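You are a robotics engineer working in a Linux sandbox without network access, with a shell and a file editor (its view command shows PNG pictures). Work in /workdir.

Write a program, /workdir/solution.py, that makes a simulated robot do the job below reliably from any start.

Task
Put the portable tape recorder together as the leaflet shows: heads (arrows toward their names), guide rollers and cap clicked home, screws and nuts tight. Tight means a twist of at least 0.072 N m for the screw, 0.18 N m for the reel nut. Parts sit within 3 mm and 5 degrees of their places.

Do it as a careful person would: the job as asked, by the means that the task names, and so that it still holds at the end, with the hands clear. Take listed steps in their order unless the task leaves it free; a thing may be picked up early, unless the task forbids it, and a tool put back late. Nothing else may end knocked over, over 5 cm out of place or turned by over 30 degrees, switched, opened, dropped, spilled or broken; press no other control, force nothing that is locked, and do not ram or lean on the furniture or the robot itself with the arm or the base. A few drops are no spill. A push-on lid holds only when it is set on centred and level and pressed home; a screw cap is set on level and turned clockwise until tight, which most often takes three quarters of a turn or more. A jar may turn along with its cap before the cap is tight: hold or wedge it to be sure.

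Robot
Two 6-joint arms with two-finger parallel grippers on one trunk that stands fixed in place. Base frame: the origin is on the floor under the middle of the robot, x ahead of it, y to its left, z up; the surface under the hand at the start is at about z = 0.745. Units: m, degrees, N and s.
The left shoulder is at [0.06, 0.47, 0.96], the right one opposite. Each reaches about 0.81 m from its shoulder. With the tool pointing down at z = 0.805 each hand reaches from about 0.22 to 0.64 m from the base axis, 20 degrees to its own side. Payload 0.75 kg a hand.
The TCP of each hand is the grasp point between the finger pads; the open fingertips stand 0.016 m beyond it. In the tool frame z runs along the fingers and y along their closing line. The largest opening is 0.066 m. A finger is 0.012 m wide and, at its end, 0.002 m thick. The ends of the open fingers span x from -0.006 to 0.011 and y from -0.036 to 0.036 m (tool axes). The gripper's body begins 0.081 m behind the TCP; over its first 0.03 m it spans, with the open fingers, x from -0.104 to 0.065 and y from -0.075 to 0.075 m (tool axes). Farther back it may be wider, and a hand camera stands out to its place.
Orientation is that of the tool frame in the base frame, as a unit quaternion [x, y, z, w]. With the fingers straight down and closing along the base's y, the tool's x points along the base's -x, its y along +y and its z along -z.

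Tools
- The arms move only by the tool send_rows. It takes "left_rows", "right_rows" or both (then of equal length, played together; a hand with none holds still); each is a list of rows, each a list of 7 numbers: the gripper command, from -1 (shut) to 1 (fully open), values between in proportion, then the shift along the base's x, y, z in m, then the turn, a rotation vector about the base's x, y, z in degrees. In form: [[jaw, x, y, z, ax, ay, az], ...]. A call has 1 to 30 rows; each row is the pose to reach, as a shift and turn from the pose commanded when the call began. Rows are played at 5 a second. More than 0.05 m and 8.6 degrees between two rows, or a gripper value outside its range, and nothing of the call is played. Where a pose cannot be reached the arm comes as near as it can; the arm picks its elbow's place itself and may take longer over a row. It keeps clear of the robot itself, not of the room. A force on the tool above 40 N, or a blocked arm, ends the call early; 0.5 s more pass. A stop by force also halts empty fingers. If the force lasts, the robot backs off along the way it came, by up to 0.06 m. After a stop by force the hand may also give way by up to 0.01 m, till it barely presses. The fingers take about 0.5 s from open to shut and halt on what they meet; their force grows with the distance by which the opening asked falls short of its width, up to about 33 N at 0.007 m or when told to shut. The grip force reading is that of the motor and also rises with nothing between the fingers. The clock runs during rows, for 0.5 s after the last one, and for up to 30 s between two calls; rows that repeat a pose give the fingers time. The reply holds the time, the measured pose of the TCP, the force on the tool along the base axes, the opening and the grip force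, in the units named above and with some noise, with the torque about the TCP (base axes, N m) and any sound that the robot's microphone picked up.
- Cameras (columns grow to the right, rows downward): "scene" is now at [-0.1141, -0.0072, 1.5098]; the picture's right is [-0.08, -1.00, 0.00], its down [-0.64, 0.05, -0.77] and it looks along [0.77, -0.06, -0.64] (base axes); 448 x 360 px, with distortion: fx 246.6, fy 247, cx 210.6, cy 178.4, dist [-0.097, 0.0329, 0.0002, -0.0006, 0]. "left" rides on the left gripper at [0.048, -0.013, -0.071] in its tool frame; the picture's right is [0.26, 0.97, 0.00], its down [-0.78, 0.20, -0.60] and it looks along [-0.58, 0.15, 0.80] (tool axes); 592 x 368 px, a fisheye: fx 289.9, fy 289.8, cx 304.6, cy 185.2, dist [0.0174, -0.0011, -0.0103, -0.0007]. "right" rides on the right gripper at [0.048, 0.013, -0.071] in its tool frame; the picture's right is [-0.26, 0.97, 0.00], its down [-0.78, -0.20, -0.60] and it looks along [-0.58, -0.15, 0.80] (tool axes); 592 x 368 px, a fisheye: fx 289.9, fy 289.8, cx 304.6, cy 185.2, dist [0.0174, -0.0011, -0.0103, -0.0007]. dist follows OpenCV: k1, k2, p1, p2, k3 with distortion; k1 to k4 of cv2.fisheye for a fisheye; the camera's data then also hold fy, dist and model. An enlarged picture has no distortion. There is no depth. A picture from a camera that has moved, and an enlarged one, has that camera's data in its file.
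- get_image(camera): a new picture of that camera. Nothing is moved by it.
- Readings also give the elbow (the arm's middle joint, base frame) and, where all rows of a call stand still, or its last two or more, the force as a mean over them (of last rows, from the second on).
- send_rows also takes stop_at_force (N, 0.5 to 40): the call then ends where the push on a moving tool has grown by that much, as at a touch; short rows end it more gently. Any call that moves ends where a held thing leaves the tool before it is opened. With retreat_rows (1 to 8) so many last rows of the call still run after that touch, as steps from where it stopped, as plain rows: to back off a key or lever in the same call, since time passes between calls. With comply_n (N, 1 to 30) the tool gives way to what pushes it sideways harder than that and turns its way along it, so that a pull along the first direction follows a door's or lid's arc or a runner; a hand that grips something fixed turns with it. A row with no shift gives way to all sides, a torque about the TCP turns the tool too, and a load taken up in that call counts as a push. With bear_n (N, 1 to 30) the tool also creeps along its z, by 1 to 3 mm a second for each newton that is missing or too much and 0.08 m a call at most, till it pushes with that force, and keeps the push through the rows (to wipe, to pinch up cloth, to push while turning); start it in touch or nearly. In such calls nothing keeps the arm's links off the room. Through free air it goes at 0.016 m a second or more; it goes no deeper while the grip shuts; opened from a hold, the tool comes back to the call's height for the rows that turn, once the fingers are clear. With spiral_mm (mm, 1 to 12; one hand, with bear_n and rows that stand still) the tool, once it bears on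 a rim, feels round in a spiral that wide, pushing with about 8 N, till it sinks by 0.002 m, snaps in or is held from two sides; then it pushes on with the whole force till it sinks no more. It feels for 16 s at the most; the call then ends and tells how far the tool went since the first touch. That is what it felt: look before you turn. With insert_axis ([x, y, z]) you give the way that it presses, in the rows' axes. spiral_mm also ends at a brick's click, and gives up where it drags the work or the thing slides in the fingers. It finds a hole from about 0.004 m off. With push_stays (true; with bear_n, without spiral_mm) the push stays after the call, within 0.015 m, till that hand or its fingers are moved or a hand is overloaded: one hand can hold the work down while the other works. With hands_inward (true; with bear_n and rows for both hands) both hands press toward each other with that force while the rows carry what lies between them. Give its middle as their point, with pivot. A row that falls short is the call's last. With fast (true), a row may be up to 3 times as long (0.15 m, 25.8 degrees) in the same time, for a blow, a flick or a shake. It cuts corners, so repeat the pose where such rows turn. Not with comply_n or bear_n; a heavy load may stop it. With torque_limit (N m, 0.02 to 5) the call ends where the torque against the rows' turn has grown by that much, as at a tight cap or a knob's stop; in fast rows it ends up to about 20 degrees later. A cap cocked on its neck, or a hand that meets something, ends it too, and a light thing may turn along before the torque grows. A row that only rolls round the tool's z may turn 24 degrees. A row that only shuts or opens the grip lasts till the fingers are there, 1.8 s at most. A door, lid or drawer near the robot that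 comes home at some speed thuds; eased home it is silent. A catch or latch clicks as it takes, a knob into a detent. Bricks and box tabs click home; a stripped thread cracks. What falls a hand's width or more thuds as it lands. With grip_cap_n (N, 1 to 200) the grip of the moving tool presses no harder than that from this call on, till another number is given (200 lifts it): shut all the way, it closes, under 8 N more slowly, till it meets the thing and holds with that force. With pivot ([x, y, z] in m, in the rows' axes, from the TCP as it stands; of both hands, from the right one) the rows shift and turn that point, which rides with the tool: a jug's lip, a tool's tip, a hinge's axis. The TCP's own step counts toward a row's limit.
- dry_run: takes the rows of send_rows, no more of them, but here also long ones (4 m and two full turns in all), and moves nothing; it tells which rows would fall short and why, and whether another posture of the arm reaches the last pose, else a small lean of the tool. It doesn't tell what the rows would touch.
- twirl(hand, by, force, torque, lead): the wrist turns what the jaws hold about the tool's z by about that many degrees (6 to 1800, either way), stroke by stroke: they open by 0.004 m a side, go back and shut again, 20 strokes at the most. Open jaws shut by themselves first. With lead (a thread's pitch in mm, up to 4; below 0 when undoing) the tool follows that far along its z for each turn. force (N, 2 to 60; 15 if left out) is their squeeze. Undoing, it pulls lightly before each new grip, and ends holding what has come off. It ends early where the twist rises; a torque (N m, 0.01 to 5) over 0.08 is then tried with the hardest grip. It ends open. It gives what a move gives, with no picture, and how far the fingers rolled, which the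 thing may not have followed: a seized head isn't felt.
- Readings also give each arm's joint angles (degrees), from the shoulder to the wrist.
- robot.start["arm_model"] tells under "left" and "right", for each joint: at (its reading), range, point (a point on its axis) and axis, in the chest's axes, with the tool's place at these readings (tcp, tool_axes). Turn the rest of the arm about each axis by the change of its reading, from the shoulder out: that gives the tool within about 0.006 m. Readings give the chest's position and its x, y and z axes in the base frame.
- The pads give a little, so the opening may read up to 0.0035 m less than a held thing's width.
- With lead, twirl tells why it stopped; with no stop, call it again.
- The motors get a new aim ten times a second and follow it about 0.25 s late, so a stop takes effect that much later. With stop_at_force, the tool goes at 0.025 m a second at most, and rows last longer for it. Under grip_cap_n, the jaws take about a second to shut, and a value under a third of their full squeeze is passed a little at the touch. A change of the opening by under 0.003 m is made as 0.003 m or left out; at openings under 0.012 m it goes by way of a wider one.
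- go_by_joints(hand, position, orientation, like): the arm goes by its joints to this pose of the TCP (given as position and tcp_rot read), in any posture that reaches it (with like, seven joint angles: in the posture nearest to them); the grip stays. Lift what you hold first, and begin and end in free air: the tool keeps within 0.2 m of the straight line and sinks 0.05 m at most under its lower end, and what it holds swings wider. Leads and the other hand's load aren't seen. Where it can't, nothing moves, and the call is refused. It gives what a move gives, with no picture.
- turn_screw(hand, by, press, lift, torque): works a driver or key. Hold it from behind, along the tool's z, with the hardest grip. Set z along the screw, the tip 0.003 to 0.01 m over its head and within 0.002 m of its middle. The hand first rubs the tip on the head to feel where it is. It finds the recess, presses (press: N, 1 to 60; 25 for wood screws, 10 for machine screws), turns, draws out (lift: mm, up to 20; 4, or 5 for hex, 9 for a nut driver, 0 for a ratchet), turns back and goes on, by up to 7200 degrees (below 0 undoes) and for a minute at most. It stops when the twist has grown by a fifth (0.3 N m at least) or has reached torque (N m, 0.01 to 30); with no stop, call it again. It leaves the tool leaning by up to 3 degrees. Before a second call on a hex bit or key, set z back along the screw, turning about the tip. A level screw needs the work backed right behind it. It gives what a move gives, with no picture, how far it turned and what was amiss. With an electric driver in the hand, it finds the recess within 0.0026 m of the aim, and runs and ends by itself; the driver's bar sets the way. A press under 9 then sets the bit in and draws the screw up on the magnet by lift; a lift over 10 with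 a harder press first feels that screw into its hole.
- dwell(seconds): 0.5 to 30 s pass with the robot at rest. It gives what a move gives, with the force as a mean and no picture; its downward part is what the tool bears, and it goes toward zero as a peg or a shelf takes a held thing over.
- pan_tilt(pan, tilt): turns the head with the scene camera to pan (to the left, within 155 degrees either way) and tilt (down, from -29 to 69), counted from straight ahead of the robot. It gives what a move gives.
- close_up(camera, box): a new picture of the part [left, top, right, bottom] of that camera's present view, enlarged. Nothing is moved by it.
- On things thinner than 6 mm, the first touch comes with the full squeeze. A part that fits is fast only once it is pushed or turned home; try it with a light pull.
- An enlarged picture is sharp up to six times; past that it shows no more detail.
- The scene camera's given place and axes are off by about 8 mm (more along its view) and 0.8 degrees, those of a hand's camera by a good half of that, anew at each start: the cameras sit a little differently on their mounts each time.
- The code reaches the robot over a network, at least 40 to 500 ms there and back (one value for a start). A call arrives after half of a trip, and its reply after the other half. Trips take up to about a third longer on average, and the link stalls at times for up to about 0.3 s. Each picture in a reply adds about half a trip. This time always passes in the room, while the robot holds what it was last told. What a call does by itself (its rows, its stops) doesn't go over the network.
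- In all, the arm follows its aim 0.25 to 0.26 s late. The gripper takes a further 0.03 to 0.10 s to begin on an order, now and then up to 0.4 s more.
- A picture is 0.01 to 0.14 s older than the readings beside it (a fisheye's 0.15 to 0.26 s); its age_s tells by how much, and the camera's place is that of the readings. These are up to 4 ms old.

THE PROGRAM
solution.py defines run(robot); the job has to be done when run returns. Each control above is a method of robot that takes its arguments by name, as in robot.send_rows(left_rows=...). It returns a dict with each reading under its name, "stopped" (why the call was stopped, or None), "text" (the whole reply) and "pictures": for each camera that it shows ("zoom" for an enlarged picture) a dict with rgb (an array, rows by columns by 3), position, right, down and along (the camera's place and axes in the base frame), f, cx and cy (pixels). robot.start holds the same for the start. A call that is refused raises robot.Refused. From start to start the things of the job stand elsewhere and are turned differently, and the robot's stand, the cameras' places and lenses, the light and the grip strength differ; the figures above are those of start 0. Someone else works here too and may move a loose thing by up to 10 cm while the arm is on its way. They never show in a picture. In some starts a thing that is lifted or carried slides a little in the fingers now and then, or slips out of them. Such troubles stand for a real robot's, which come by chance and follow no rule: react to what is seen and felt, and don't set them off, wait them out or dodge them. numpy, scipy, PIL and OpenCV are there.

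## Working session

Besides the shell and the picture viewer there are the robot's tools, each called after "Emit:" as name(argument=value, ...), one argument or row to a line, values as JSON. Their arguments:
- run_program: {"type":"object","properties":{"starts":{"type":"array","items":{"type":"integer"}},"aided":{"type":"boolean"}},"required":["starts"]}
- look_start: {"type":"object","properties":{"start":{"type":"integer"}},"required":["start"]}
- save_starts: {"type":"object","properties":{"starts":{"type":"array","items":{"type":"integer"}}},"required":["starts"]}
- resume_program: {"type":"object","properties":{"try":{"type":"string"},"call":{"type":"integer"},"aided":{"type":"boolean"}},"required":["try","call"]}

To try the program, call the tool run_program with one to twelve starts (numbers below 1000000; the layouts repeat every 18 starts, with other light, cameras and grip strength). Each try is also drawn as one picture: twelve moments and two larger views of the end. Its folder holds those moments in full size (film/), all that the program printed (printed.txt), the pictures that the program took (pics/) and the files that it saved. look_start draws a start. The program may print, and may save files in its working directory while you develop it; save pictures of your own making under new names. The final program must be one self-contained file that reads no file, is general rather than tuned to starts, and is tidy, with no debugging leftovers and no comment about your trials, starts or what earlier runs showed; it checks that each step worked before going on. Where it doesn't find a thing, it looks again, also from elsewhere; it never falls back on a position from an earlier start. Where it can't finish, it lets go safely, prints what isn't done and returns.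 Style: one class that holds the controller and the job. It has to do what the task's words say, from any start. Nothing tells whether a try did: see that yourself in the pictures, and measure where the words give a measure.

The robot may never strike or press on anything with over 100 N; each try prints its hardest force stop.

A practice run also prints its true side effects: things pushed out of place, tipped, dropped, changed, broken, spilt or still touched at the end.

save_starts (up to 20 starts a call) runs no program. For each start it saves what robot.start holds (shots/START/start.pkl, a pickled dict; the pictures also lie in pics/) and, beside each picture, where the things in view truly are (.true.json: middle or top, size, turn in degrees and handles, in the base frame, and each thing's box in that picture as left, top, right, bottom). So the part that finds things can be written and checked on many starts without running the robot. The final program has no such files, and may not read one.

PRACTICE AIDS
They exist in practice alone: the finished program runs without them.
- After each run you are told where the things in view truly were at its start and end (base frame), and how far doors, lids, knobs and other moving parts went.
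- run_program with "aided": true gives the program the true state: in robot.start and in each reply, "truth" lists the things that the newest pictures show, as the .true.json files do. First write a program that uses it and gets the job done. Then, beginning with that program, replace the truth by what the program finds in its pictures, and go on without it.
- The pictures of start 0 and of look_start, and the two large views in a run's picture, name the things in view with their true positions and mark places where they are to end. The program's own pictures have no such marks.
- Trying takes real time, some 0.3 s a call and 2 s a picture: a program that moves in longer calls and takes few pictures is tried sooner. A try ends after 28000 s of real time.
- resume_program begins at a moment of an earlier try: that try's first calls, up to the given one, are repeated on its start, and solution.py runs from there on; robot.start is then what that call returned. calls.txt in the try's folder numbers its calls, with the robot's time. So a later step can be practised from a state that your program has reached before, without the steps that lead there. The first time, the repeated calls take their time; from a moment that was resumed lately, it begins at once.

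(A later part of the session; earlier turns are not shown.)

```bash
cd /workdir/dev; wc -l src/*.py; cat src/f_job.py
```

```text
   166 src/a_geom.py
   269 src/b_shapes.py
   467 src/c_vision.py
   138 src/d_plan.py
   547 src/e_robot.py
   313 src/f_job.py
  1900 total

    # ---- bringing a held part onto its seat

    def over(self, seat, goal, height):
        """The tool's pose that holds the part so high (mm) over its goal; on its way in, over the hole that it passes."""
        aside = np.zeros(2)
        for thing in self.things:
            if thing.seat and thing.name == seat.through and height > seat.clear - 3:
                aside = 0.7 * (thing.pose @ inv(thing.seat.pose) @ seat.pose - seat.pose)[:2, 3] / MM
        return self.recorder() @ shift(*aside, height) @ goal @ inv(self.held.pose)

    def height_above(self, hand, goal):
        """How far (mm) the held part is above its goal."""
        return (self.tool(hand) @ self.held.pose - self.recorder() @ goal)[2, 3] / MM

    def sight_both(self, hand, seat, loose):
        view = self.look(hand)
        self.sight_held(view, loose)
        self.sight_recorder(view)
        for thing in self.things:
            if thing.seat and thing.name == seat.through:
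                self.measure(view, thing)

    def offer(self, hand, seat, goal):
        """Holds the part in line with its seat, just clear of the pin or hole."""
        self.travel(hand, self.over(seat, goal, seat.clear + 20))
        self.offered = SimpleNamespace(thing=self.held, seat=seat, pose=shift(z=seat.rest) @ goal, hand=hand)
        for loose, height, within in ((True, 7, 1), (False, 3, 0.5)):
            self.sight_both(hand, seat, loose)
            self.settle(hand, self.over(seat, goal, seat.clear + height), within, 6)

    def slide(self, hand, seat, goal):
        """Lowers the held part to where it rests. Caught at the mouth, it circles; farther down, it is pushed harder."""
        radii, pushes = [1.2, 2.2, 3], [6, 10, 15]
        for depth in (0.5, 2.8):
            self.creep(hand, self.over(seat, goal, max(seat.clear - depth, seat.rest)), 0.6, 4)
        while (height := self.height_above(hand, goal)) > seat.rest + 1:
            self.check_grip(hand, self.held)
            self.follow(hand, line(self.over(seat, goal, height), self.over(seat, goal, max(height - 5, seat.rest - 3)), 2))
            now = self.height_above(hand, goal)
            if now > max(height - 1.5, seat.rest + 1):
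                if now > seat.clear - 4 and radii:
                    circle = disc(radii.pop(0), corners=8)
                    self.follow(hand, [shift(*spot) @ self.over(seat, goal, now - 1) for spot in (*circle / 2, *circle, (0, 0))], pushes=3)
                elif now <= seat.clear - 4 and pushes:
                    self.follow(hand, [self.over(seat, goal, now - 1)] * 3, pushes=pushes.pop(0))
                else:
                    return now < seat.rest + 3.5
        return True

    def press(self, hand, most):
        """Pushes straight down ever harder, till a snap is heard."""
        for push in np.linspace(10, most, 5):
            if self.snapped or self.follow(hand, [self.tool(hand)] * 3, pushes=push - np.array([4, 2, 0])):
                break
        self.follow(hand, [self.tool(hand)] * 2)
        return self.snapped

    def press_in(self, hand, seat, goal):
        """Presses the held part into its catch, setting it straight before each push."""
        for most in (26, 30, 34):
            self.sight_both(hand, seat, most > 26)
            self.settle(hand, self.over(seat, goal, min(self.height_above(hand, goal), seat.rest)), 0.7, 4)
            if self.press(hand, most):
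                return True
        return False

    def swing(self, hand, seat, by, drop=0, push=0):
        """Turns the gripped part about its seat's axis."""
        start, centre = self.tool(hand), (self.recorder() @ seat.pose)[:3, 3]
        shares = np.linspace(0, 1, int(abs(by) / 8) + 3)[1:]
        self.follow(hand, [shift(z=-drop * share) @ swung(start, centre, by * share) for share in shares], pushes=push)

    def insert(self, seat):
        """Fetches a part and slides it onto its seat; there it is clicked in, or started on its thread."""
        hand, goal = self.fetch(seat)
        thing, self.snapped = self.held, False
        for _ in range(3):
            self.offer(hand, seat, goal)
            if self.slide(hand, seat, goal):
                break
            self.lift(hand, seat.clear + 5 - self.height_above(hand, goal))
        else:
            raise Mishap(f"the {seat.name} does not go onto its place")
        if seat.task == "screw":
            self.swing(hand, seat, -50, 1, 4)
        elif seat.task == "click" and (thing.kind.period < 360 or abs(yaw_of(goal)) < 15):
            thing.latched = self.press_in(hand, seat, goal)
        self.follow(hand, [self.tool(hand)])
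        self.release(hand)
        thing.pose, thing.seat = inv(self.recorder()) @ thing.pose, seat
        self.inspect(hand, thing)
        self.leg, self.offered, self.barred = None, None, []

    # ---- working on a part that is on its seat

    def height_of(self, thing):
        return (thing.pose - thing.seat.pose)[2, 3] / MM

    def upright(self, thing):
        """The pose in the world that a fitted part has when it stands straight on its seat."""
        yaw = yaw_of(thing.pose) * (thing.kind.period > 90)
        return self.recorder() @ thing.seat.pose @ shift(z=self.height_of(thing)) @ turn("z", yaw)

    def measure(self, view, thing):
        """Measures how a part sits on its seat; False if it does not show there."""
        part, guess, loose = thing.kind, self.upright(thing), 1.5 if thing.name == "head cover" else 0.5
        self.restated(view, thing)
        found = fit(view, part.shape, guess, spread((loose, loose, 2), (loose ** -1, loose ** -1, 5)), 4)
        if thing.seat.task == "click" and part.period == 360 and not thing.latched:
            self.paint(view, view.hand)
            found = find(view, part, [np.eye(4)], guess[:3, 3], 0.002, ((1, 1, 2), (5, 5, 6)), 2)
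        shows = found.score > (0.25 if thing.name in ("screw", "record head") else 0.42)
        if shows:
            thing.pose = inv(self.recorder()) @ found.pose
        return shows

    def inspect(self, hand, thing):
        """Looks at a part on its seat. One that is not there is struck off."""
        view = self.look(hand)
        self.sight_recorder(view)
        if not self.measure(view, thing):
            self.offered = SimpleNamespace(thing=thing, seat=thing.seat, pose=thing.pose, hand=hand)
            self.things = [other for other in self.things if other is not thing]
            raise Mishap(f"the {thing.name} does not show on its place")

    def plan_stroke(self, thing, pose, penalty):
        stroke = best_stroke(thing.kind, pose, self.reliefs(thing), penalty, thing.kind.period < 90)
        if not np.isfinite(stroke.cost):
            raise Mishap(f"the {thing.name} cannot be gripped on its place")
        return stroke

    def clasp(self, thing, stroke):
        """Grips a fitted part."""
        hand = stroke.hand
        self.travel(hand, shift(z=22) @ self.upright(thing) @ stroke.grasp, min(thing.kind.width + 9, 66))
        self.inspect(hand, thing)
        self.settle(hand, shift(z=8) @ self.upright(thing) @ stroke.grasp, 0.8)
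        self.settle(hand, self.upright(thing) @ stroke.grasp, 0.7, 4)
        self.grip(hand, 0)
        self.check_grip(hand, thing)

    def unclasp(self, hand, thing):
        self.grip(hand, min(thing.kind.width + 9, 66))
        self.lift(hand, 22)
        self.inspect(hand, thing)

    def set_home(self, thing):
        """Sees that a loosely fitting part is all the way down."""
        if self.height_of(thing) > 2.5:
            stroke = self.plan_stroke(thing, self.upright(thing), abs(TURNS))
            self.clasp(thing, stroke)
            self.follow(stroke.hand, line(self.tool(stroke.hand), shift(z=-self.height_of(thing)) @ self.tool(stroke.hand), 1), pushes=6)
            thing.pose[2, 3] = thing.seat.pose[2, 3] + MM
            self.unclasp(stroke.hand, thing)
        if self.height_of(thing) > 2.8:
            raise Mishap(f"the {thing.name} does not go all the way down")

    def aim_head(self, thing):
        """Turns a head's arrow toward its name, or as far that way as the hand can; once there, presses it home."""
        left = abs(wrapped(yaw_of(thing.pose) + TURNS))
        stroke = self.plan_stroke(thing, self.upright(thing), left / 40 + 2 * (left > 7) + abs(TURNS) / 500)
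        self.clasp(thing, stroke)
        left, self.snapped = wrapped(yaw_of(thing.pose) + stroke.by), False
        by = stroke.by - left * (abs(left) < 12)
        self.swing(stroke.hand, thing.seat, by + np.sign(by), 0, 2)
        thing.pose = thing.pose @ turn("z", by)
        if abs(left) < 12 and not thing.latched and self.press(stroke.hand, 32):
            thing.latched, thing.pose[2, 3] = True, thing.seat.pose[2, 3]
        self.unclasp(stroke.hand, thing)

    def push_home(self, thing):
        """Presses on a part from above with the fingertips."""
        gap = 14 if thing.name == "guide roller" else 1
        top = shift(z=corners_of(thing.kind.shape)[:, 2].max() / MM)
        grasps = tools_for((top @ turn("z", np.arange(0, 360, 10)))[:, None], LEANS, 0.01).reshape(-1, 4, 4)
        costs = np.array([tool_costs(hand, shift(z=2) @ self.upright(thing) @ grasps, self.reliefs(), gap) for hand in HANDS])
        if not np.isfinite(costs.min()):
            raise Mishap(f"the top of the {thing.name} is out of reach")
        hand, grasp, self.snapped = HANDS[costs.min(1).argmin()], grasps[costs.min(0).argmin()], False
        self.travel(hand, shift(z=20) @ self.upright(thing) @ grasp, 40)
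        self.inspect(hand, thing)
        self.settle(hand, shift(z=4) @ self.upright(thing) @ grasp, 0.8, gap=gap)
        self.creep(hand, shift(z=-2) @ self.upright(thing) @ grasp, 0.8)
        if self.press(hand, 37):
            thing.latched, thing.pose[2, 3] = True, thing.seat.pose[2, 3]
        self.lift(hand, 22)
        self.grip(hand, 40)
        self.inspect(hand, thing)

    def click(self, thing):
        """Sees that a part is clicked home, and that a head's arrow points at its name. A part that stays down after
        two of the hardest pushes is home, even if its snap was not heard."""
        head, twists, pushes = thing.kind.period == 360, 0, 0
        while twists + pushes < 6:
            askew = abs(wrapped(yaw_of(thing.pose))) * head
            thing.latched |= pushes > 1 and askew < 10 and self.height_of(thing) < 1.5
            if thing.latched and askew < (2.5 if twists < 2 else 4):
                return
            if thing.latched or askew > 10 or head and twists < pushes:
                self.aim_head(thing)
                twists += 1
            else:
                self.push_home(thing)
                pushes += 1
        raise Mishap(f"the {thing.name} does not click home")

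    def twist_on(self, hand, seat):
        """The clockwise twist (N m) that the hand exerts about a seat's axis."""
        lever = self.tool(hand)[:3, 3] - (self.recorder() @ seat.pose)[:3, 3]
        return (self.reply[hand + "_moment"] + np.cross(lever, self.reply[hand + "_ft_force"]))[2]

    def tighten(self, thing):
        """Turns a screw or nut clockwise, stroke by stroke, till it is down and the fingers slip on it."""
        seat = thing.seat
        stroke = self.plan_stroke(thing, self.recorder() @ seat.pose, np.where(TURNS < 0, 200 / abs(TURNS + 0.01), np.inf))
        hand, angles = stroke.hand, np.linspace(0, stroke.by, int(-stroke.by / 8) + 2)

        def tool(angle, up=0):
            return shift(z=up) @ self.upright(thing) @ turn("z", angle) @ stroke.grasp

        self.clasp(thing, stroke)
        advance, left, stiff = -stroke.by / 360 * seat.pitch, self.height_of(thing) + 2, 0
        for count in itertools.count(1):
            thing.pose[2, 3] -= np.clip(self.height_of(thing), 0, advance) * MM
            twists = []
            for half in np.array_split(angles, 2):
                self.follow(hand, [tool(angle) for angle in half], pushes=2)
                twists.append(self.twist_on(hand, seat))
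            left -= advance * self.holds(hand, thing)
            stiff = (stiff + 1) * (min(twists) > 0.22 and self.height_of(thing) < 2 and thing.name == "reel nut")
            if left < 0 or stiff > 1 or count * advance > seat.rest + 5:
                break
            self.glide(hand, [tool(stroke.by)] * 2 + [tool(angle, 3) for angle in angles[::-1]], thing.kind.width + 12)
            if count % 3 == 0:
                self.inspect(hand, thing)
                left = min(left, self.height_of(thing) + 1.5)
            self.settle(hand, tool(0), 1.2, 4)
            self.grip(hand, 0)
        self.unclasp(hand, thing)
        if self.height_of(thing) > 2 or thing.name == "reel nut" and not stiff:
            raise Mishap(f"the {thing.name} is not tight yet")

    # ---- the job

    def next_seat(self):
        """The first seat in the leaflet's order that needs work. Screws and nuts are started in pairs, then tightened."""
        for step in LEAFLET:
            unfinished = [seat for seat in step if not (self.thing_on(seat) and self.thing_on(seat).done)]
            if unfinished:
                return min(unfinished, key=lambda seat: seat.task == "screw" and bool(self.thing_on(seat)))
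        return None

    def advance(self, seat):
        thing = self.thing_on(seat)
        if thing:
            {"set": self.set_home, "click": self.click, "screw": self.tighten}[seat.task](thing)
            thing.done = True
        else:
            self.insert(seat)

    def let_go(self):
        """Puts what is held back where it was taken, and opens and raises the hands."""
        if self.held and self.holds(self.leg.hand, self.held):
            self.offered = None
            with suppress(Mishap):
                self.lift(self.leg.hand, 40)
                self.put_down(self.leg.hand, self.leg.start)
        self.things, self.held = [thing for thing in self.things if thing is not self.held], None
        for hand in HANDS:
            if not self.arms[hand].parked:
                self.grip(hand, min(self.gap(hand) + 10, 66))
                self.follow(hand, line(self.tool(hand), shift(z=30) @ self.tool(hand), 7))

    def recover(self):
        """Frees the hands and takes stock. A part that was lost over its seat may have landed on it."""
        self.let_go()
        self.barred += [self.leg] * bool(self.leg)
        offered, self.offered, self.leg = self.offered, None, None
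        if offered:
            thing = offered.thing
            thing.seat, thing.pose = offered.seat, offered.pose
            self.things = [other for other in self.things if other is not thing] + [thing]
            with suppress(Mishap):
                self.hover(offered.hand, self.pose_of(thing)[:3, 3], backs=(70, 100))
                self.inspect(offered.hand, thing)
            self.offered = None
        self.survey()

    def run(self):
        """Works through the leaflet. After a mishap it takes stock and goes on from what it then finds."""
        self.reply = self.robot.pan_tilt(pan=0, tilt=48)
        mishaps, shaken = Counter(), True
        while (seat := self.next_seat()) and mishaps[id(seat)] < 8:
            try:
                if shaken:
                    self.recover()
                else:
                    self.advance(seat)
                shaken = False
            except (Mishap, self.robot.Refused, ValueError) as mishap:
                print(f"{seat.name}: {mishap}")
                mishaps[id(seat)] += 1
                shaken = True
        if self.next_seat():
            self.let_go()
            print("Not done:", ", ".join(seat.name for seat in SEATS if not (self.thing_on(seat) and self.thing_on(seat).done)))
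        for hand in HANDS:
            self.park(hand)


def run(robot):
    Assembler(robot).run()
```

```bash
cd /workdir/dev; cat src/e_robot.py
```

```text
# ---------------------------------------------------------------- the robot

LAG = np.radians([[-0.2, -1.6, -0.55, -0.12, -0.3, -0.12], [0.2, -0.5, -0.1, 0.12, -0.05, 0.12]])
LAG_RANGE = np.radians(1.3)
PLAY = np.radians([0.4, 1.0, 0.5, 0.3, 0.25, 0.25])
STIFFNESS = np.array([100, 255, 180, 60, 110, 15])
TIP = shift(z=15)
LEAN_BACK = {"left": frame(origin=(0.2, 0.68, 1)) @ leaning(55, 0), "right": frame(origin=(0.2, -0.68, 1)) @ leaning(-55, 0)}
OFFSETS, MOUNT = {"left": slice(0, 6), "right": slice(12, 18)}, {"left": slice(6, 12), "right": slice(18, 24)}
FLEX, PLACE = slice(24, 30), slice(30, 36)
FLEX_SPREAD = spread(0.7, 0.3)
TILE = np.array([90, 72])


class Mishap(Exception):
    """A step did not work out; the job looks again and tries anew."""


def loose_thing(name, pose, height):
    """A thing's pose is in the world while it lies about, in the tool's frame while held, and in the recorder's on its seat."""
    return SimpleNamespace(name=name, kind=THINGS[name], pose=pose, level=height, seat=None, latched=False, done=False)


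def doubt_about(part, pose, millimetres, degrees):
    """The covariance, in a part's frame, of steps about its middle along and around the base's axes."""
    return seen_from(inv(pose) @ frame(origin=carry(pose, part.middle)), spread(millimetres, degrees))


def line(start, end, millimetres, degrees=7.5):
    """Evenly spaced poses from one pose (left out) to another."""
    step = apart(start, end)
    count = int(max(np.linalg.norm(step[:3]) / MM / millimetres, np.degrees(np.linalg.norm(step[3:])) / degrees)) + 1
    return [nudged(start, step * (i + 1) / count) for i in range(count)]


def jacobian(hand, joints):
    """The tool's shift and turn, in the base's axes, for a turn of each joint."""
    tool, moved = tool_at(hand, joints), tool_at(hand, joints + 1e-5 * np.eye(6))
    return np.c_[moved[:, :3, 3] - tool[:3, 3], rotvec(moved[:, :3, :3] @ tool[:3, :3].T)].T / 1e-5


class Assembler:
    """The controller and the job."""

    def __init__(self, robot):
        self.robot, self.reply = robot, robot.start
        self.arms = {hand: SimpleNamespace(aim=self.joints(hand), lag=LAG.copy(), rising=np.ones(6, bool), jaw=1.0, parked=False,
                                           mount=inv(self.read_pose(hand)) @ camera_pose(robot.start["pictures"][hand]))
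                     for hand in HANDS}
        self.mats = dict.fromkeys(HANDS + ("scene",), np.array([4.8, -0.1, -0.15]))
        self.errors, self.doubt = np.zeros(36), np.zeros((36, 36))
        self.surveyed, self.head_error, self.looked_from = None, None, np.eye(4)
        self.floor, self.bare = np.full(MAP_SIZE, TABLE, np.float32), np.zeros(MAP_SIZE, bool)
        self.things, self.refuted, self.barred = [], [], []
        self.held, self.offered, self.leg, self.snapped = None, None, None, False

    # ---- where the hands and the recorder are

    def read_pose(self, hand):
        return frame(Rotation.from_quat(self.reply[hand + "_tcp_rot"]).as_matrix(), self.reply[hand + "_position"])

    def joints(self, hand):
        """The motors' angles, made finer than their readings with the help of the tool's pose."""
        mirror = -1 if hand == "left" else 1
        angles = np.radians(self.reply[hand + "_joint angles"])[[0, 1, 3, 4, 5, 6]] * (mirror, 1, 1, mirror, 1, mirror)
        tool, pose = tool_at(hand, angles), self.read_pose(hand)
        miss = np.r_[pose[:3, 3] - tool[:3, 3], rotvec(pose[:3, :3] @ tool[:3, :3].T)]
        weights = np.array([5, 5, 5, 0.8, 0.8, 0.8])
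        gain = jacobian(hand, angles) * weights[:, None]
        return angles + np.linalg.solve(gain.T @ gain + np.eye(6), gain.T @ (miss * weights))

    def gap(self, hand):
        return self.reply[hand + "_width"] / MM

    def tool(self, hand, errors=None, joints=None):
        """Where the tool truly is, as far as the pictures have told."""
        errors = self.errors if errors is None else errors
        joints = self.joints(hand) if joints is None else joints
        return nudged(tool_at(hand, joints + errors[OFFSETS[hand]]), errors[FLEX])

    def mount(self, hand, errors=None):
        return nudged(self.arms[hand].mount, (self.errors if errors is None else errors)[MOUNT[hand]])

    def recorder(self, errors=None):
        return nudged(self.surveyed, (self.errors if errors is None else errors)[PLACE])

    def scenery(self, *without):
        """The shapes of the recorder and of the things that lie about or are fitted, in the world."""
        return placed(lumps(RECORDER.shape), self.recorder()) + [
            body for thing in self.things if not any(thing is other for other in without)
            for body in placed(lumps(thing.kind.shape), self.pose_of(thing))]

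    def landmarks(self):
        """The round parts that are home, and the shape of the recorder with them in its own frame."""
        things = [thing for thing in self.things if thing.done and thing.kind.period < 360]
        return things, RECORDER.shape + [each for thing in things for each in placed(thing.kind.shape, thing.seat.pose)
                                         if each.facing is None]

    def thing_on(self, seat):
        return next((thing for thing in self.things if thing.seat is seat), None)

    def pose_of(self, thing):
        return self.recorder() @ thing.pose if thing.seat else thing.pose

    def reliefs(self, *without):
        return reliefs_of(self.floor, self.scenery(*without))

    # ---- moving

    def send(self, hand, aims, gaps=None):
        """Plays joint aims as rows; tells why the robot stopped early, if it did."""
        arm, ends = self.arms[hand], tool_at(hand, np.array([self.arms[hand].aim, *aims]))
        jaws = np.broadcast_to(arm.jaw if gaps is None else np.clip(np.array(gaps) / 33 - 1, -1, 1), len(aims))
        steps = [(jaw, pose) for jaw, start, end in zip(jaws, ends, ends[1:]) for pose in line(start, end, 48, 8.4)]
        for first in range(0, len(steps), 30):
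            jaws, poses = (np.array(each) for each in zip(*steps[first:first + 30]))
            base = tool_at(hand, arm.aim)
            rows = np.c_[jaws, poses[:, :3, 3] - base[:3, 3], np.degrees(rotvec(poses[:, :3, :3] @ base[:3, :3].T))]
            self.reply = self.robot.send_rows(**{hand + "_rows": rows.tolist()})
            arm.aim, arm.jaw, arm.parked = joints_for(hand, poses[-1]), jaws[-1], False
            self.snapped |= "snap" in self.reply["text"]
            stopped = self.reply["stopped"]
            if stopped or "out of reach" in self.reply["text"]:
                self.swing_to(hand, self.joints(hand) + arm.lag.mean(0), like=list(self.reply[hand + "_joint angles"]))
            if stopped:
                return stopped
        return None

    def swing_to(self, hand, aim, **options):
        """Gives an arm a new aim by its joints, whatever it was told before."""
        pose, self.arms[hand].aim = tool_at(hand, aim), aim
        try:
            self.reply = self.robot.go_by_joints(hand=hand, position=pose[:3, 3].tolist(),
                                                 orientation=Rotation.from_matrix(pose[:3, :3]).as_quat().tolist(), **options)
        except self.robot.Refused:
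            self.arms[hand].aim = self.joints(hand) + self.arms[hand].lag.mean(0)

    def follow(self, hand, tools, gaps=None, pushes=0):
        """Takes the tool through true poses, allowing for the joints' sag and friction, and pushing down (N) if asked."""
        arm, before, aims = self.arms[hand], self.joints(hand), []
        wanted = joints_for(hand, np.array(tools) @ inv(nudged(np.eye(4), self.errors[FLEX]))) - self.errors[OFFSETS[hand]]
        for joints, push in zip(wanted, np.broadcast_to(pushes, len(wanted))):
            moves = abs(joints - before) > np.radians(0.12)
            arm.rising, before = np.where(moves, joints > before, arm.rising), np.where(moves, joints, before)
            aims.append(joints + np.where(arm.rising, arm.lag[1], arm.lag[0]) - jacobian(hand, joints)[2] * push / STIFFNESS)
        return self.send(hand, aims, gaps)

    def glide(self, hand, tools, gaps=None):
        """Follows poses through free air."""
        stopped = self.follow(hand, tools, gaps)
        if stopped:
            raise Mishap(stopped)
        self.learn_lag(hand)

    def touching(self, hand):
        return self.reply[hand + "_ft_force"][2] > 5.5

    def learn_lag(self, hand):
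        """Notes how far the joints rest behind their aims. Only the shoulder's lag is learnt for each direction apart."""
        if not self.touching(hand):
            arm = self.arms[hand]
            change = arm.aim - self.joints(hand) - np.where(arm.rising, arm.lag[1], arm.lag[0])
            arm.lag += change
            arm.lag[int(not arm.rising[1]), 1] -= change[1]
            arm.lag = arm.lag.clip(LAG - LAG_RANGE, LAG + LAG_RANGE)

    def nudge(self, hand, goal):
        """A small, slow step toward a pose. The large joints turn back only for a good reason; the wrist makes up for them."""
        arm, tool = self.arms[hand], self.tool(hand)
        gain, tip = jacobian(hand, self.joints(hand)), (tool @ TIP)[:3, 3]
        gain[:3] += np.cross(gain[3:].T, tip - tool[:3, 3]).T
        miss = np.r_[(goal @ TIP)[:3, 3] - tip, rotvec(goal[:3, :3] @ tool[:3, :3].T)]
        weights, large, options = np.array([1000, 1000, 800, 50, 50, 30]), np.arange(6) < 3, []
        for flips in np.ndindex(2, 2, 2, 1, 1, 1):
            rising = arm.rising ^ np.bool_(flips)
            found = lsq_linear(np.vstack([gain * weights[:, None], 40 * np.eye(6)]), np.r_[miss * weights, np.zeros(6)],
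                               (np.where(large & rising, 0, -1), np.where(large & ~rising, 0, 1)), "bvls")
            options.append((found.cost + 0.3 * sum(flips), found.x))
        step = 0.9 * min(options, key=lambda option: option[0])[1]
        back = (abs(step) > np.radians(0.03)) & ((step > 0) != arm.rising)
        arm.rising = arm.rising ^ back
        step += 0.7 * back * np.sign(step) * PLAY
        stopped = self.send(hand, [arm.aim + step])
        if stopped:
            raise Mishap(stopped)

    def tip_miss(self, hand, goal):
        return ((self.tool(hand) - goal) @ TIP)[:3, 3] / MM

    def creep(self, hand, goal, within, tries=6):
        """Nudges the fingertips to within so many millimetres of a pose, but no lower than what they meet."""
        for _ in range(tries):
            miss = self.tip_miss(hand, goal)
            blocked = max(miss[2], 0) * self.touching(hand)
            if np.hypot(*miss[:2]) < within and abs(miss[2] - blocked) < max(1.5 * within, 1.2):
                return True
            self.nudge(hand, shift(z=blocked) @ goal)
        return False

    def settle(self, hand, goal, within, pace=12, gap=None):
        """Brings the fingertips down to a pose, as exactly as asked if friction allows."""
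        for _ in range(2):
            step = apart(self.tool(hand), goal)
            if np.linalg.norm(step[:3]) > 4.5 * MM or np.linalg.norm(step[3:]) > np.radians(1.5) or gap:
                above = shift(z=1.5) @ goal
                detour = [shift(z=5) @ above] if self.tool(hand)[2, 3] < above[2, 3] + MM else []
                self.glide(hand, line(self.tool(hand), (detour + [above])[0], pace) + [above] * len(detour), gap)
            there, gap = self.creep(hand, goal, within), None
            self.learn_lag(hand)
            if there:
                break
        if np.linalg.norm(self.tip_miss(hand, goal)) > 12:
            raise Mishap("the hand is held up")

    def travel(self, hand, goal, gap=None):
        """Up, across and down to a pose, clear of everything on the way."""
        self.park(HANDS[hand == "left"])
        here = self.tool(hand)
        first, last = joints_for(hand, here), joints_for(hand, goal)
        count = int(max(np.linalg.norm(goal[:3, 3] - here[:3, 3]) / 0.04, np.degrees(np.linalg.norm(last - first)) / 9)) + 2
        shares = np.linspace(0, 1, count + 1)
        shares = 0.5 * shares + 0.25 * (1 - np.cos(np.pi * shares))
        path = tool_at(hand, first + shares[:, None] * (last - first))
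        path[:, :3, 3] = here[:3, 3] + shares[:, None] * (goal[:3, 3] - here[:3, 3])
        points = np.vstack(hand_points(50) + ((carry(self.held.pose, footprint(self.held.kind)),) if self.held else ()))
        fine = np.array([pose for a, b in zip(path, path[1:]) for pose in line(a, b, 10)])
        rise = (22 - headroom(self.reliefs(self.held)[2], fine, points)) * MM
        height = np.where(rise > 0, fine[:, 2, 3] + rise, 0).max()
        path[:, 2, 3] = np.maximum(path[:, 2, 3], height)
        self.glide(hand, line(here, path[0], 25) + list(path[1:]) + line(path[-1], goal, 20), gap)

    def park(self, hand):
        """Takes an arm out of the other's way and out of the head camera's view."""
        arm, goal = self.arms[hand], LEAN_BACK[hand]
        if not arm.parked:
            here = self.tool(hand)
            if here[2, 3] < 0.95:
                self.follow(hand, line(here, frame(origin=(0, 0, 0.96 - here[2, 3])) @ here, 35))
            self.swing_to(hand, joints_for(hand, goal))
            arm.lag, arm.parked = LAG.copy(), True

    def lift(self, hand, by):
        self.glide(hand, line(self.tool(hand), shift(z=by) @ self.tool(hand), 7))

    def grip(self, hand, gap):
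        self.send(hand, [self.arms[hand].aim], gap)

    # ---- looking with a hand's camera

    def look(self, hand, box=(140, 0, 470, 330)):
        """A view from a resting hand. What the arm's flex was elsewhere is forgotten as it moves on."""
        self.send(hand, [self.arms[hand].aim])
        picture = self.robot.close_up(camera=hand, box=list(box))["pictures"]["zoom"]
        step, self.looked_from = apart(self.looked_from, self.tool(hand)), self.tool(hand)
        kept = np.exp(-np.linalg.norm(step[:3]) / 0.12 - np.linalg.norm(step[3:]) / 0.7)
        self.errors[FLEX] *= kept
        self.doubt[FLEX] *= kept
        self.doubt[:, FLEX] *= kept
        self.doubt[FLEX, FLEX] += (1 - kept ** 2) * FLEX_SPREAD
        self.doubt[PLACE, PLACE] += spread((0.1, 0.1, 0), (0, 0, 0.02))
        view = make_view(picture, np.eye(4))
        view.hand = hand
        return self.restated(view)

    def paint(self, view, camera, on_deck=False):
        mat = mat_tint(view)
        if mat is not None:
            self.mats[camera] = mat
        add_paints(view, self.mats[camera], silhouette(view, placed(DECK_TOP, self.recorder())) if on_deck else None)

    def restated(self, view, *without):
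        """The view with the camera's pose as now believed, and with all that can hide things from it but those given."""
        tool = self.tool(view.hand)
        view.pose = tool @ self.mount(view.hand)
        view.screens = placed(fingers_shape(self.gap(view.hand), 75, 1), tool)
        for thing in self.things:
            if not any(thing is other for other in without):
                if thing is self.held:
                    view.screens += placed(lumps(thing.kind.shape), tool @ thing.pose)
< truncated lines 282-287 >
... """Corrects the errors' estimate by where a shape, predicted from them in the camera's frame, shows in a view.
        Where it shows poorly, the estimate may be worse than thought, or the recorder may have been pushed."""
        guess, pushed, best = predict(self.errors), np.zeros((36, 36)), None
        gain = np.array([apart(guess, predict(self.errors + step)) for step in 1e-5 * np.eye(36)]).T / 1e-5
        pushed[PLACE, PLACE] = spread((8, 8, 0), (0, 0, 2.5))
        for doubt, needed in ((self.doubt, 0), (2 * self.doubt, 0), (self.doubt + pushed, 0.7)):
            covariance = gain @ doubt @ gain.T + spread(0.15, 0.08)
            wide = best or np.trace(covariance[3:, 3:]) > np.radians(0.75) ** 2
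            found = fit(view, shape, view.pose @ guess, covariance, 8 if wide else 0)
            if not best or found.score > max(best[0].score + 0.1, needed):
                best = found, doubt, covariance
            if best[0].score > 0.68:
                break
        found, doubt, covariance = best
        if found.score < least:
            return False
        spreads = doubt @ gain.T
        self.errors = self.errors + spreads @ np.linalg.solve(covariance, apart(view.pose @ guess, found.pose))
        self.doubt = doubt - spreads @ np.linalg.solve(np.eye(6) + found.information @ covariance, found.information) @ spreads.T
        return True

    def sight_recorder(self, view, least=0.4):
        hand, joints, (things, shape) = view.hand, self.joints(view.hand), self.landmarks()
        return self.observe(self.restated(view, *things), shape, lambda errors: inv(
            self.tool(hand, errors, joints) @ self.mount(hand, errors)) @ self.recorder(errors), least)

    def sight_fingers(self, view):
        """The black fingers show best in a picture whose bright parts are flattened."""
        dark = make_view(dict(rgb=np.minimum(view.rgb, np.uint8(np.percentile(view.rgb, 60) * 0.6)), f=view.f,
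                              cx=view.centre[0], cy=view.centre[1]), view.pose)
        return self.observe(dark, fingers_shape(self.gap(view.hand)), lambda errors: inv(self.mount(view.hand, errors)), 0.8)

    def hover(self, hand, point, side=0, lean=-30, backs=(110, 150, 190)):
        """Holds the open hand so that its camera looks at a point."""
        outward = np.degrees(np.arctan2(*(point - SHOULDER[hand])[1::-1]))
        options = np.array([frame(origin=point) @ leaning(outward + side + 180 * (lean < 0) + veer, np.sign(lean) * tilt)
                            @ turn("y", -20) @ shift(z=-back) @ turn("y", 20)
                            for veer in (0, -15, 15) for tilt in abs(lean) + np.array([0, 10, 20, 30]) for back in backs])
        costs = tool_costs(hand, options, self.reliefs(), 66) + 0.015 * np.arange(len(options))
        if not np.isfinite(costs.min()):
            raise Mishap("a place to look from is out of reach")
        self.travel(hand, options[costs.argmin()], 66)

    def calibrate(self, hand):
        """Learns the camera's mount from the fingers, and the joints' offsets from the recorder seen in several postures."""
        middle, sights = self.recorder()[:3, 3] + (-0.04, 0.05 if hand == "left" else -0.05, 0), 0
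        for side, lean in ((0, -30), (35, 25), (-35, -40)):
            self.hover(hand, middle, side, lean)
            view = self.look(hand, (120, 0, 488, 368))
            self.sight_fingers(view)
            sights += self.sight_recorder(view, 0.55)
        if sights < 2:
            raise Mishap(f"the {hand} camera does not make out the recorder")

    # ---- surveying the table

    def overview(self):
        """One sharp picture of the table from the head, with the arms out of its way."""
        for hand in HANDS:
            self.park(hand)
        picture = self.robot.get_image(camera="scene")["pictures"]["scene"]
        whole = make_view(picture, camera_pose(picture))
        spots = pixels(whole, level(oblong(190, 850, -560, 600), TABLE / MM)).clip(0, whole.size)
        columns, rows = (np.linspace(low, high - tile, int(np.ceil((high - low - 4) / (tile - 4)))).astype(int).tolist()
                         for low, high, tile in zip(spots.min(0), spots.max(0), TILE))
        picture = stitch([self.robot.close_up(camera="scene", box=[x, y, *(TILE + (x, y)).tolist()])["pictures"]["zoom"]
                          for y in rows for x in columns])
        view = make_view(picture, camera_pose(picture))
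        self.paint(view, "scene")
        view.table = table_mask(view)
        blank(view, ~view.table)
        return view

    def spot_recorder(self, view):
        """The recorder's pose as the head's camera has it."""
        shape = self.landmarks()[1]
        if self.head_error is not None:
            found = fit(view, shape, inv(self.head_error) @ self.recorder(), spread((6, 6, 0.3), (0.05, 0.05, 2)), 6)
            if found.score > 0.6:
                return found.pose
        found = find_recorder(view)
        if not found or found.score < 0.45:
            raise Mishap("the recorder is not to be seen")
        return found.pose

    def learn_robot(self, view, seen):
        """Starts the estimate of all errors afresh from a first sight of the recorder."""
        self.errors, self.doubt = np.zeros(36), np.zeros((36, 36))
        self.surveyed = frame(righted(seen)[:3, :3], ground(view, pixels(view, seen[:3, 3]), TABLE + DECK))
        self.doubt[PLACE, PLACE] = spread((14, 14, 1), (0.1, 0.1, 1.5))
        for hand in HANDS:
            self.doubt[OFFSETS[hand], OFFSETS[hand]] = np.diag(np.radians([0.5, 0.5, 0.5, 1.5, 1.5, 3.5]) ** 2)
            self.doubt[MOUNT[hand], MOUNT[hand]] = spread((3.5, 3.5, 6), 0.6)
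        for hand in HANDS:
            self.calibrate(hand)

    def survey(self):
        """Finds the recorder and all loose things anew. The first time, it has the arms calibrated on the recorder."""
        self.things = [thing for thing in self.things if thing.seat]
        view = self.overview()
        seen, first = self.spot_recorder(view), self.head_error is None
        if first:
            self.learn_robot(view, seen)
        else:
            moved = apart(self.recorder(), self.head_error @ seen) * (1, 1, 0, 0, 0, 1)
            if np.linalg.norm(moved[:2]) > 6 * MM or abs(moved[5]) > np.radians(2):
                self.surveyed = nudged(self.recorder(), moved) @ inv(self.recorder()) @ self.surveyed
                self.doubt[PLACE, PLACE] += spread((4, 4, 0), (0, 0, 1))
        self.head_error = self.recorder() @ inv(seen)
        view.pose = self.head_error @ view.pose
        self.list_things(view, first)

    def list_things(self, view, first):
        """Lists the parts that are still to be fitted. Those that do not show clearly on the table may lie on the deck."""
        wanted, scenery = [seat.name for seat in SEATS if not self.thing_on(seat)], self.scenery()
        blank(view, silhouette(view, scenery, 3))
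        found = [(name, each, TABLE) for name, each in find_things(view, wanted + list(CLUTTER), TABLE, self.refuted)]
        self.floor, self.bare = floor_of(view, view.table)
        unsure = Counter(wanted) - Counter(name for name, each, _ in found if each.merit > 1.15)
        if unsure and not first:
            self.paint(view, "scene", True)
            blank(view, ~silhouette(view, placed(DECK_TOP, self.recorder())) | silhouette(view, scenery[1:], 2))
            found += [(name, each, TABLE + DECK) for name, each in find_things(view, unsure.elements(), TABLE + DECK, self.refuted)]
        wanted += CLUTTER
        for name, each, height in sorted(found, key=lambda option: -option[1].merit):
            if name in wanted:
                wanted.remove(name)
                self.things.append(loose_thing(name, each.pose, height))

    def search(self, name):
        """Looks for a part with the hands' cameras, where the head's may not see it."""
        x, y, _ = self.recorder()[:3, 3]
        for spot in ((x, y + 0.22), (x + 0.1, y + 0.1), (0.33, 0.3), (0.33, 0.05), (0.33, -0.25), (x, y - 0.22), (x + 0.1, y - 0.1)):
            hand = HANDS[int(spot[1] < 0)]
            with suppress(Mishap):
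                self.hover(hand, np.r_[spot, TABLE], backs=(180, 220))
                view = self.look(hand, (130, 0, 480, 350))
                self.paint(view, hand)
                blank(view, silhouette(view, view.screens + self.scenery(), 8))
                for _, found in find_things(view, [name], TABLE, self.refuted):
                    if found.merit > 1.1:
                        self.things.append(loose_thing(name, found.pose, TABLE))
                        return
        raise Mishap(f"the {name} is nowhere to be seen")

    # ---- taking and placing

    def sight_resting(self, view, thing):
        """Finds a loose thing in a hand's view, near where it was last seen; False if it lies otherwise than thought."""
        part, before, others = thing.kind, thing.pose, self.scenery(thing)
        self.paint(view, view.hand, thing.level > TABLE)
        blank(view, silhouette(view, view.screens) | silhouette(view, others) & ~silhouette(view, placed(part.shape, before), 25))
        view.screens += others
        if part.radius > 0.05:
            found = fit(view, part.shape, before, doubt_about(part, before, (5, 5, 1.5), (0.5, 0.5, 4)), 6)
            found.colour = match(view, part, [found.pose], 0)[0][0]
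        else:
            place = np.r_[carry(before, part.middle)[:2], thing.level]
            found = find(view, part, part.rests + part.perches, place, 0.02, ((2, 2, 1.5), (0.5, 0.5, 6)), 0, before)
        if found.colour + found.score < 1:
            self.refuted.append((thing.name, before[:3, 3]))
            raise Mishap(f"the {thing.name} is not where it was")
        thing.pose = nearest_copy(part, found.pose, before)
        return np.degrees(np.linalg.norm(apart(before, thing.pose)[3:])) < 25

    def take(self, thing, leg):
        """Grips a resting thing as planned, after two looks from ever nearer; False if it lies otherwise than thought."""
        hand, part = leg.hand, thing.kind
        thing.pose, leg.name, self.leg = leg.start, thing.name, leg

        def grasp(back=0, up=0):
            return shift(z=up + leg.rise) @ tools_for(thing.pose @ leg.hold, leg.lean, part.room, part.bite) @ shift(z=-back)

        self.travel(hand, grasp(40, 20), min(part.width + 30, 66))
        if not self.sight_resting(self.look(hand), thing):
            return False
        self.settle(hand, grasp(10, 12), 1.5, gap=min(part.width + 9, 66))
        view = self.look(hand, (185, 40, 425, 280))
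        view.screens += self.scenery(thing)
        found = fit(view, part.shape, thing.pose, doubt_about(part, thing.pose, (1, 1, 0.8), (0.7, 0.7, 2)), 0)
        if found.score > 0.35:
            thing.pose = nearest_copy(part, found.pose, thing.pose)
        self.settle(hand, grasp(4, 8), 0.6)
        self.settle(hand, grasp(), 0.6, 4)
        self.grip(hand, 0)
        leg.start, thing.pose, self.held = thing.pose, inv(self.tool(hand)) @ thing.pose, thing
        thing.pose[1, 3] -= (thing.pose @ leg.hold)[1, 3]
        self.check_grip(hand, thing)
        self.lift(hand, 15)
        return True

    def holds(self, hand, thing):
        return abs(self.gap(hand) - thing.kind.width + 1.5) < 3.5 + 0.04 * thing.kind.width

    def check_grip(self, hand, thing):
        if not self.holds(hand, thing):
            raise Mishap(f"the {thing.name} is not between the fingers")

    def sight_held(self, view, loose):
        """Measures how the held thing sits between the fingers."""
        thing, tool = self.held, self.tool(view.hand)
        self.check_grip(view.hand, thing)
        self.restated(view, thing)
        for doubt in (spread((1.5, 0.4, 1.5), (2, 4, 2)) if loose else spread((0.6, 0.3, 0.6), (1, 1.5, 1)),
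                      spread((3, 0.4, 3), (2, 12, 2))):
            found = fit(view, thing.kind.shape, tool @ thing.pose, seen_from(inv(thing.pose) @ shift(z=12), doubt), 4)
            if found.score > (0.3 if doubt[0, 0] < (2 * MM) ** 2 else 0.45):
                thing.pose = inv(tool) @ found.pose
            if found.score > 0.55:
                break

    def release(self, hand):
        """Opens a little, then draws the hand straight up."""
        thing, tool = self.held, self.tool(hand)
        self.grip(hand, min(thing.kind.width + 9, 66))
        thing.pose, self.held = tool @ thing.pose, None
        self.lift(hand, 25)

    def put_down(self, hand, pose):
        thing = self.held
        self.travel(hand, shift(z=20) @ pose @ inv(thing.pose))
        self.sight_held(self.look(hand), True)
        goal = pose @ inv(thing.pose)
        self.settle(hand, shift(z=6) @ goal, 2)
        self.follow(hand, line(self.tool(hand), shift(z=-1.5) @ goal, 3))
        self.release(hand)
        thing.pose, thing.level = pose, TABLE

    def seat_costs(self, part, seat, reliefs):
        """The poses in which a part may go onto its seat, in the recorder's frame, and their costs by grasp."""
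        yaws = np.arange(0, 360, 10 if seat.name != "head cover" else 360)
        goals = seat.pose @ turn("z", yaws)
        costs = grasp_costs(part, self.recorder() @ shift(z=seat.rest * (seat.task == "screw")) @ goals, reliefs)
        if seat.task == "screw":
            costs = np.max([np.roll(costs, back, 0) for back in range(6)], 0)
        elif seat.task == "click" and part.period == 360:
            askew = abs(wrapped(yaws))[:, None, None, None]
            costs += np.where(askew <= 10, 0.15 * askew, 14 + askew / 100) + 1.5 * (LEANS > 0)
        return goals, costs

    def fetch(self, seat):
        """Takes a part for a seat in a grasp that suits it, handing it over or turning it on the table if need be."""
        if not any(thing.name == seat.name and not thing.seat for thing in self.things):
            self.search(seat.name)
        barred = [leg for leg in self.barred if leg.name == seat.name]
        for _ in range(8):
            options = []
            for thing in self.things:
                if thing.name == seat.name and not thing.seat:
                    reliefs = self.reliefs(thing)
                    goals, costs = self.seat_costs(thing.kind, seat, reliefs)
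                    options.append((first_leg(thing.kind, thing.pose, self.recorder() @ goals, costs, reliefs, self.bare, barred), thing))
            leg, thing = min(options, key=lambda option: option[0].cost)
            if not np.isfinite(leg.cost):
                self.refuted.append((thing.name, thing.pose[:3, 3]))
                raise Mishap(f"there is no way to bring the {seat.name} to its place")
            if self.take(thing, leg):
                if leg.last:
                    return leg.hand, inv(self.recorder()) @ leg.end
                self.put_down(leg.hand, leg.end)
        raise Mishap(f"the {seat.name} could not be brought into a fit grasp")
```

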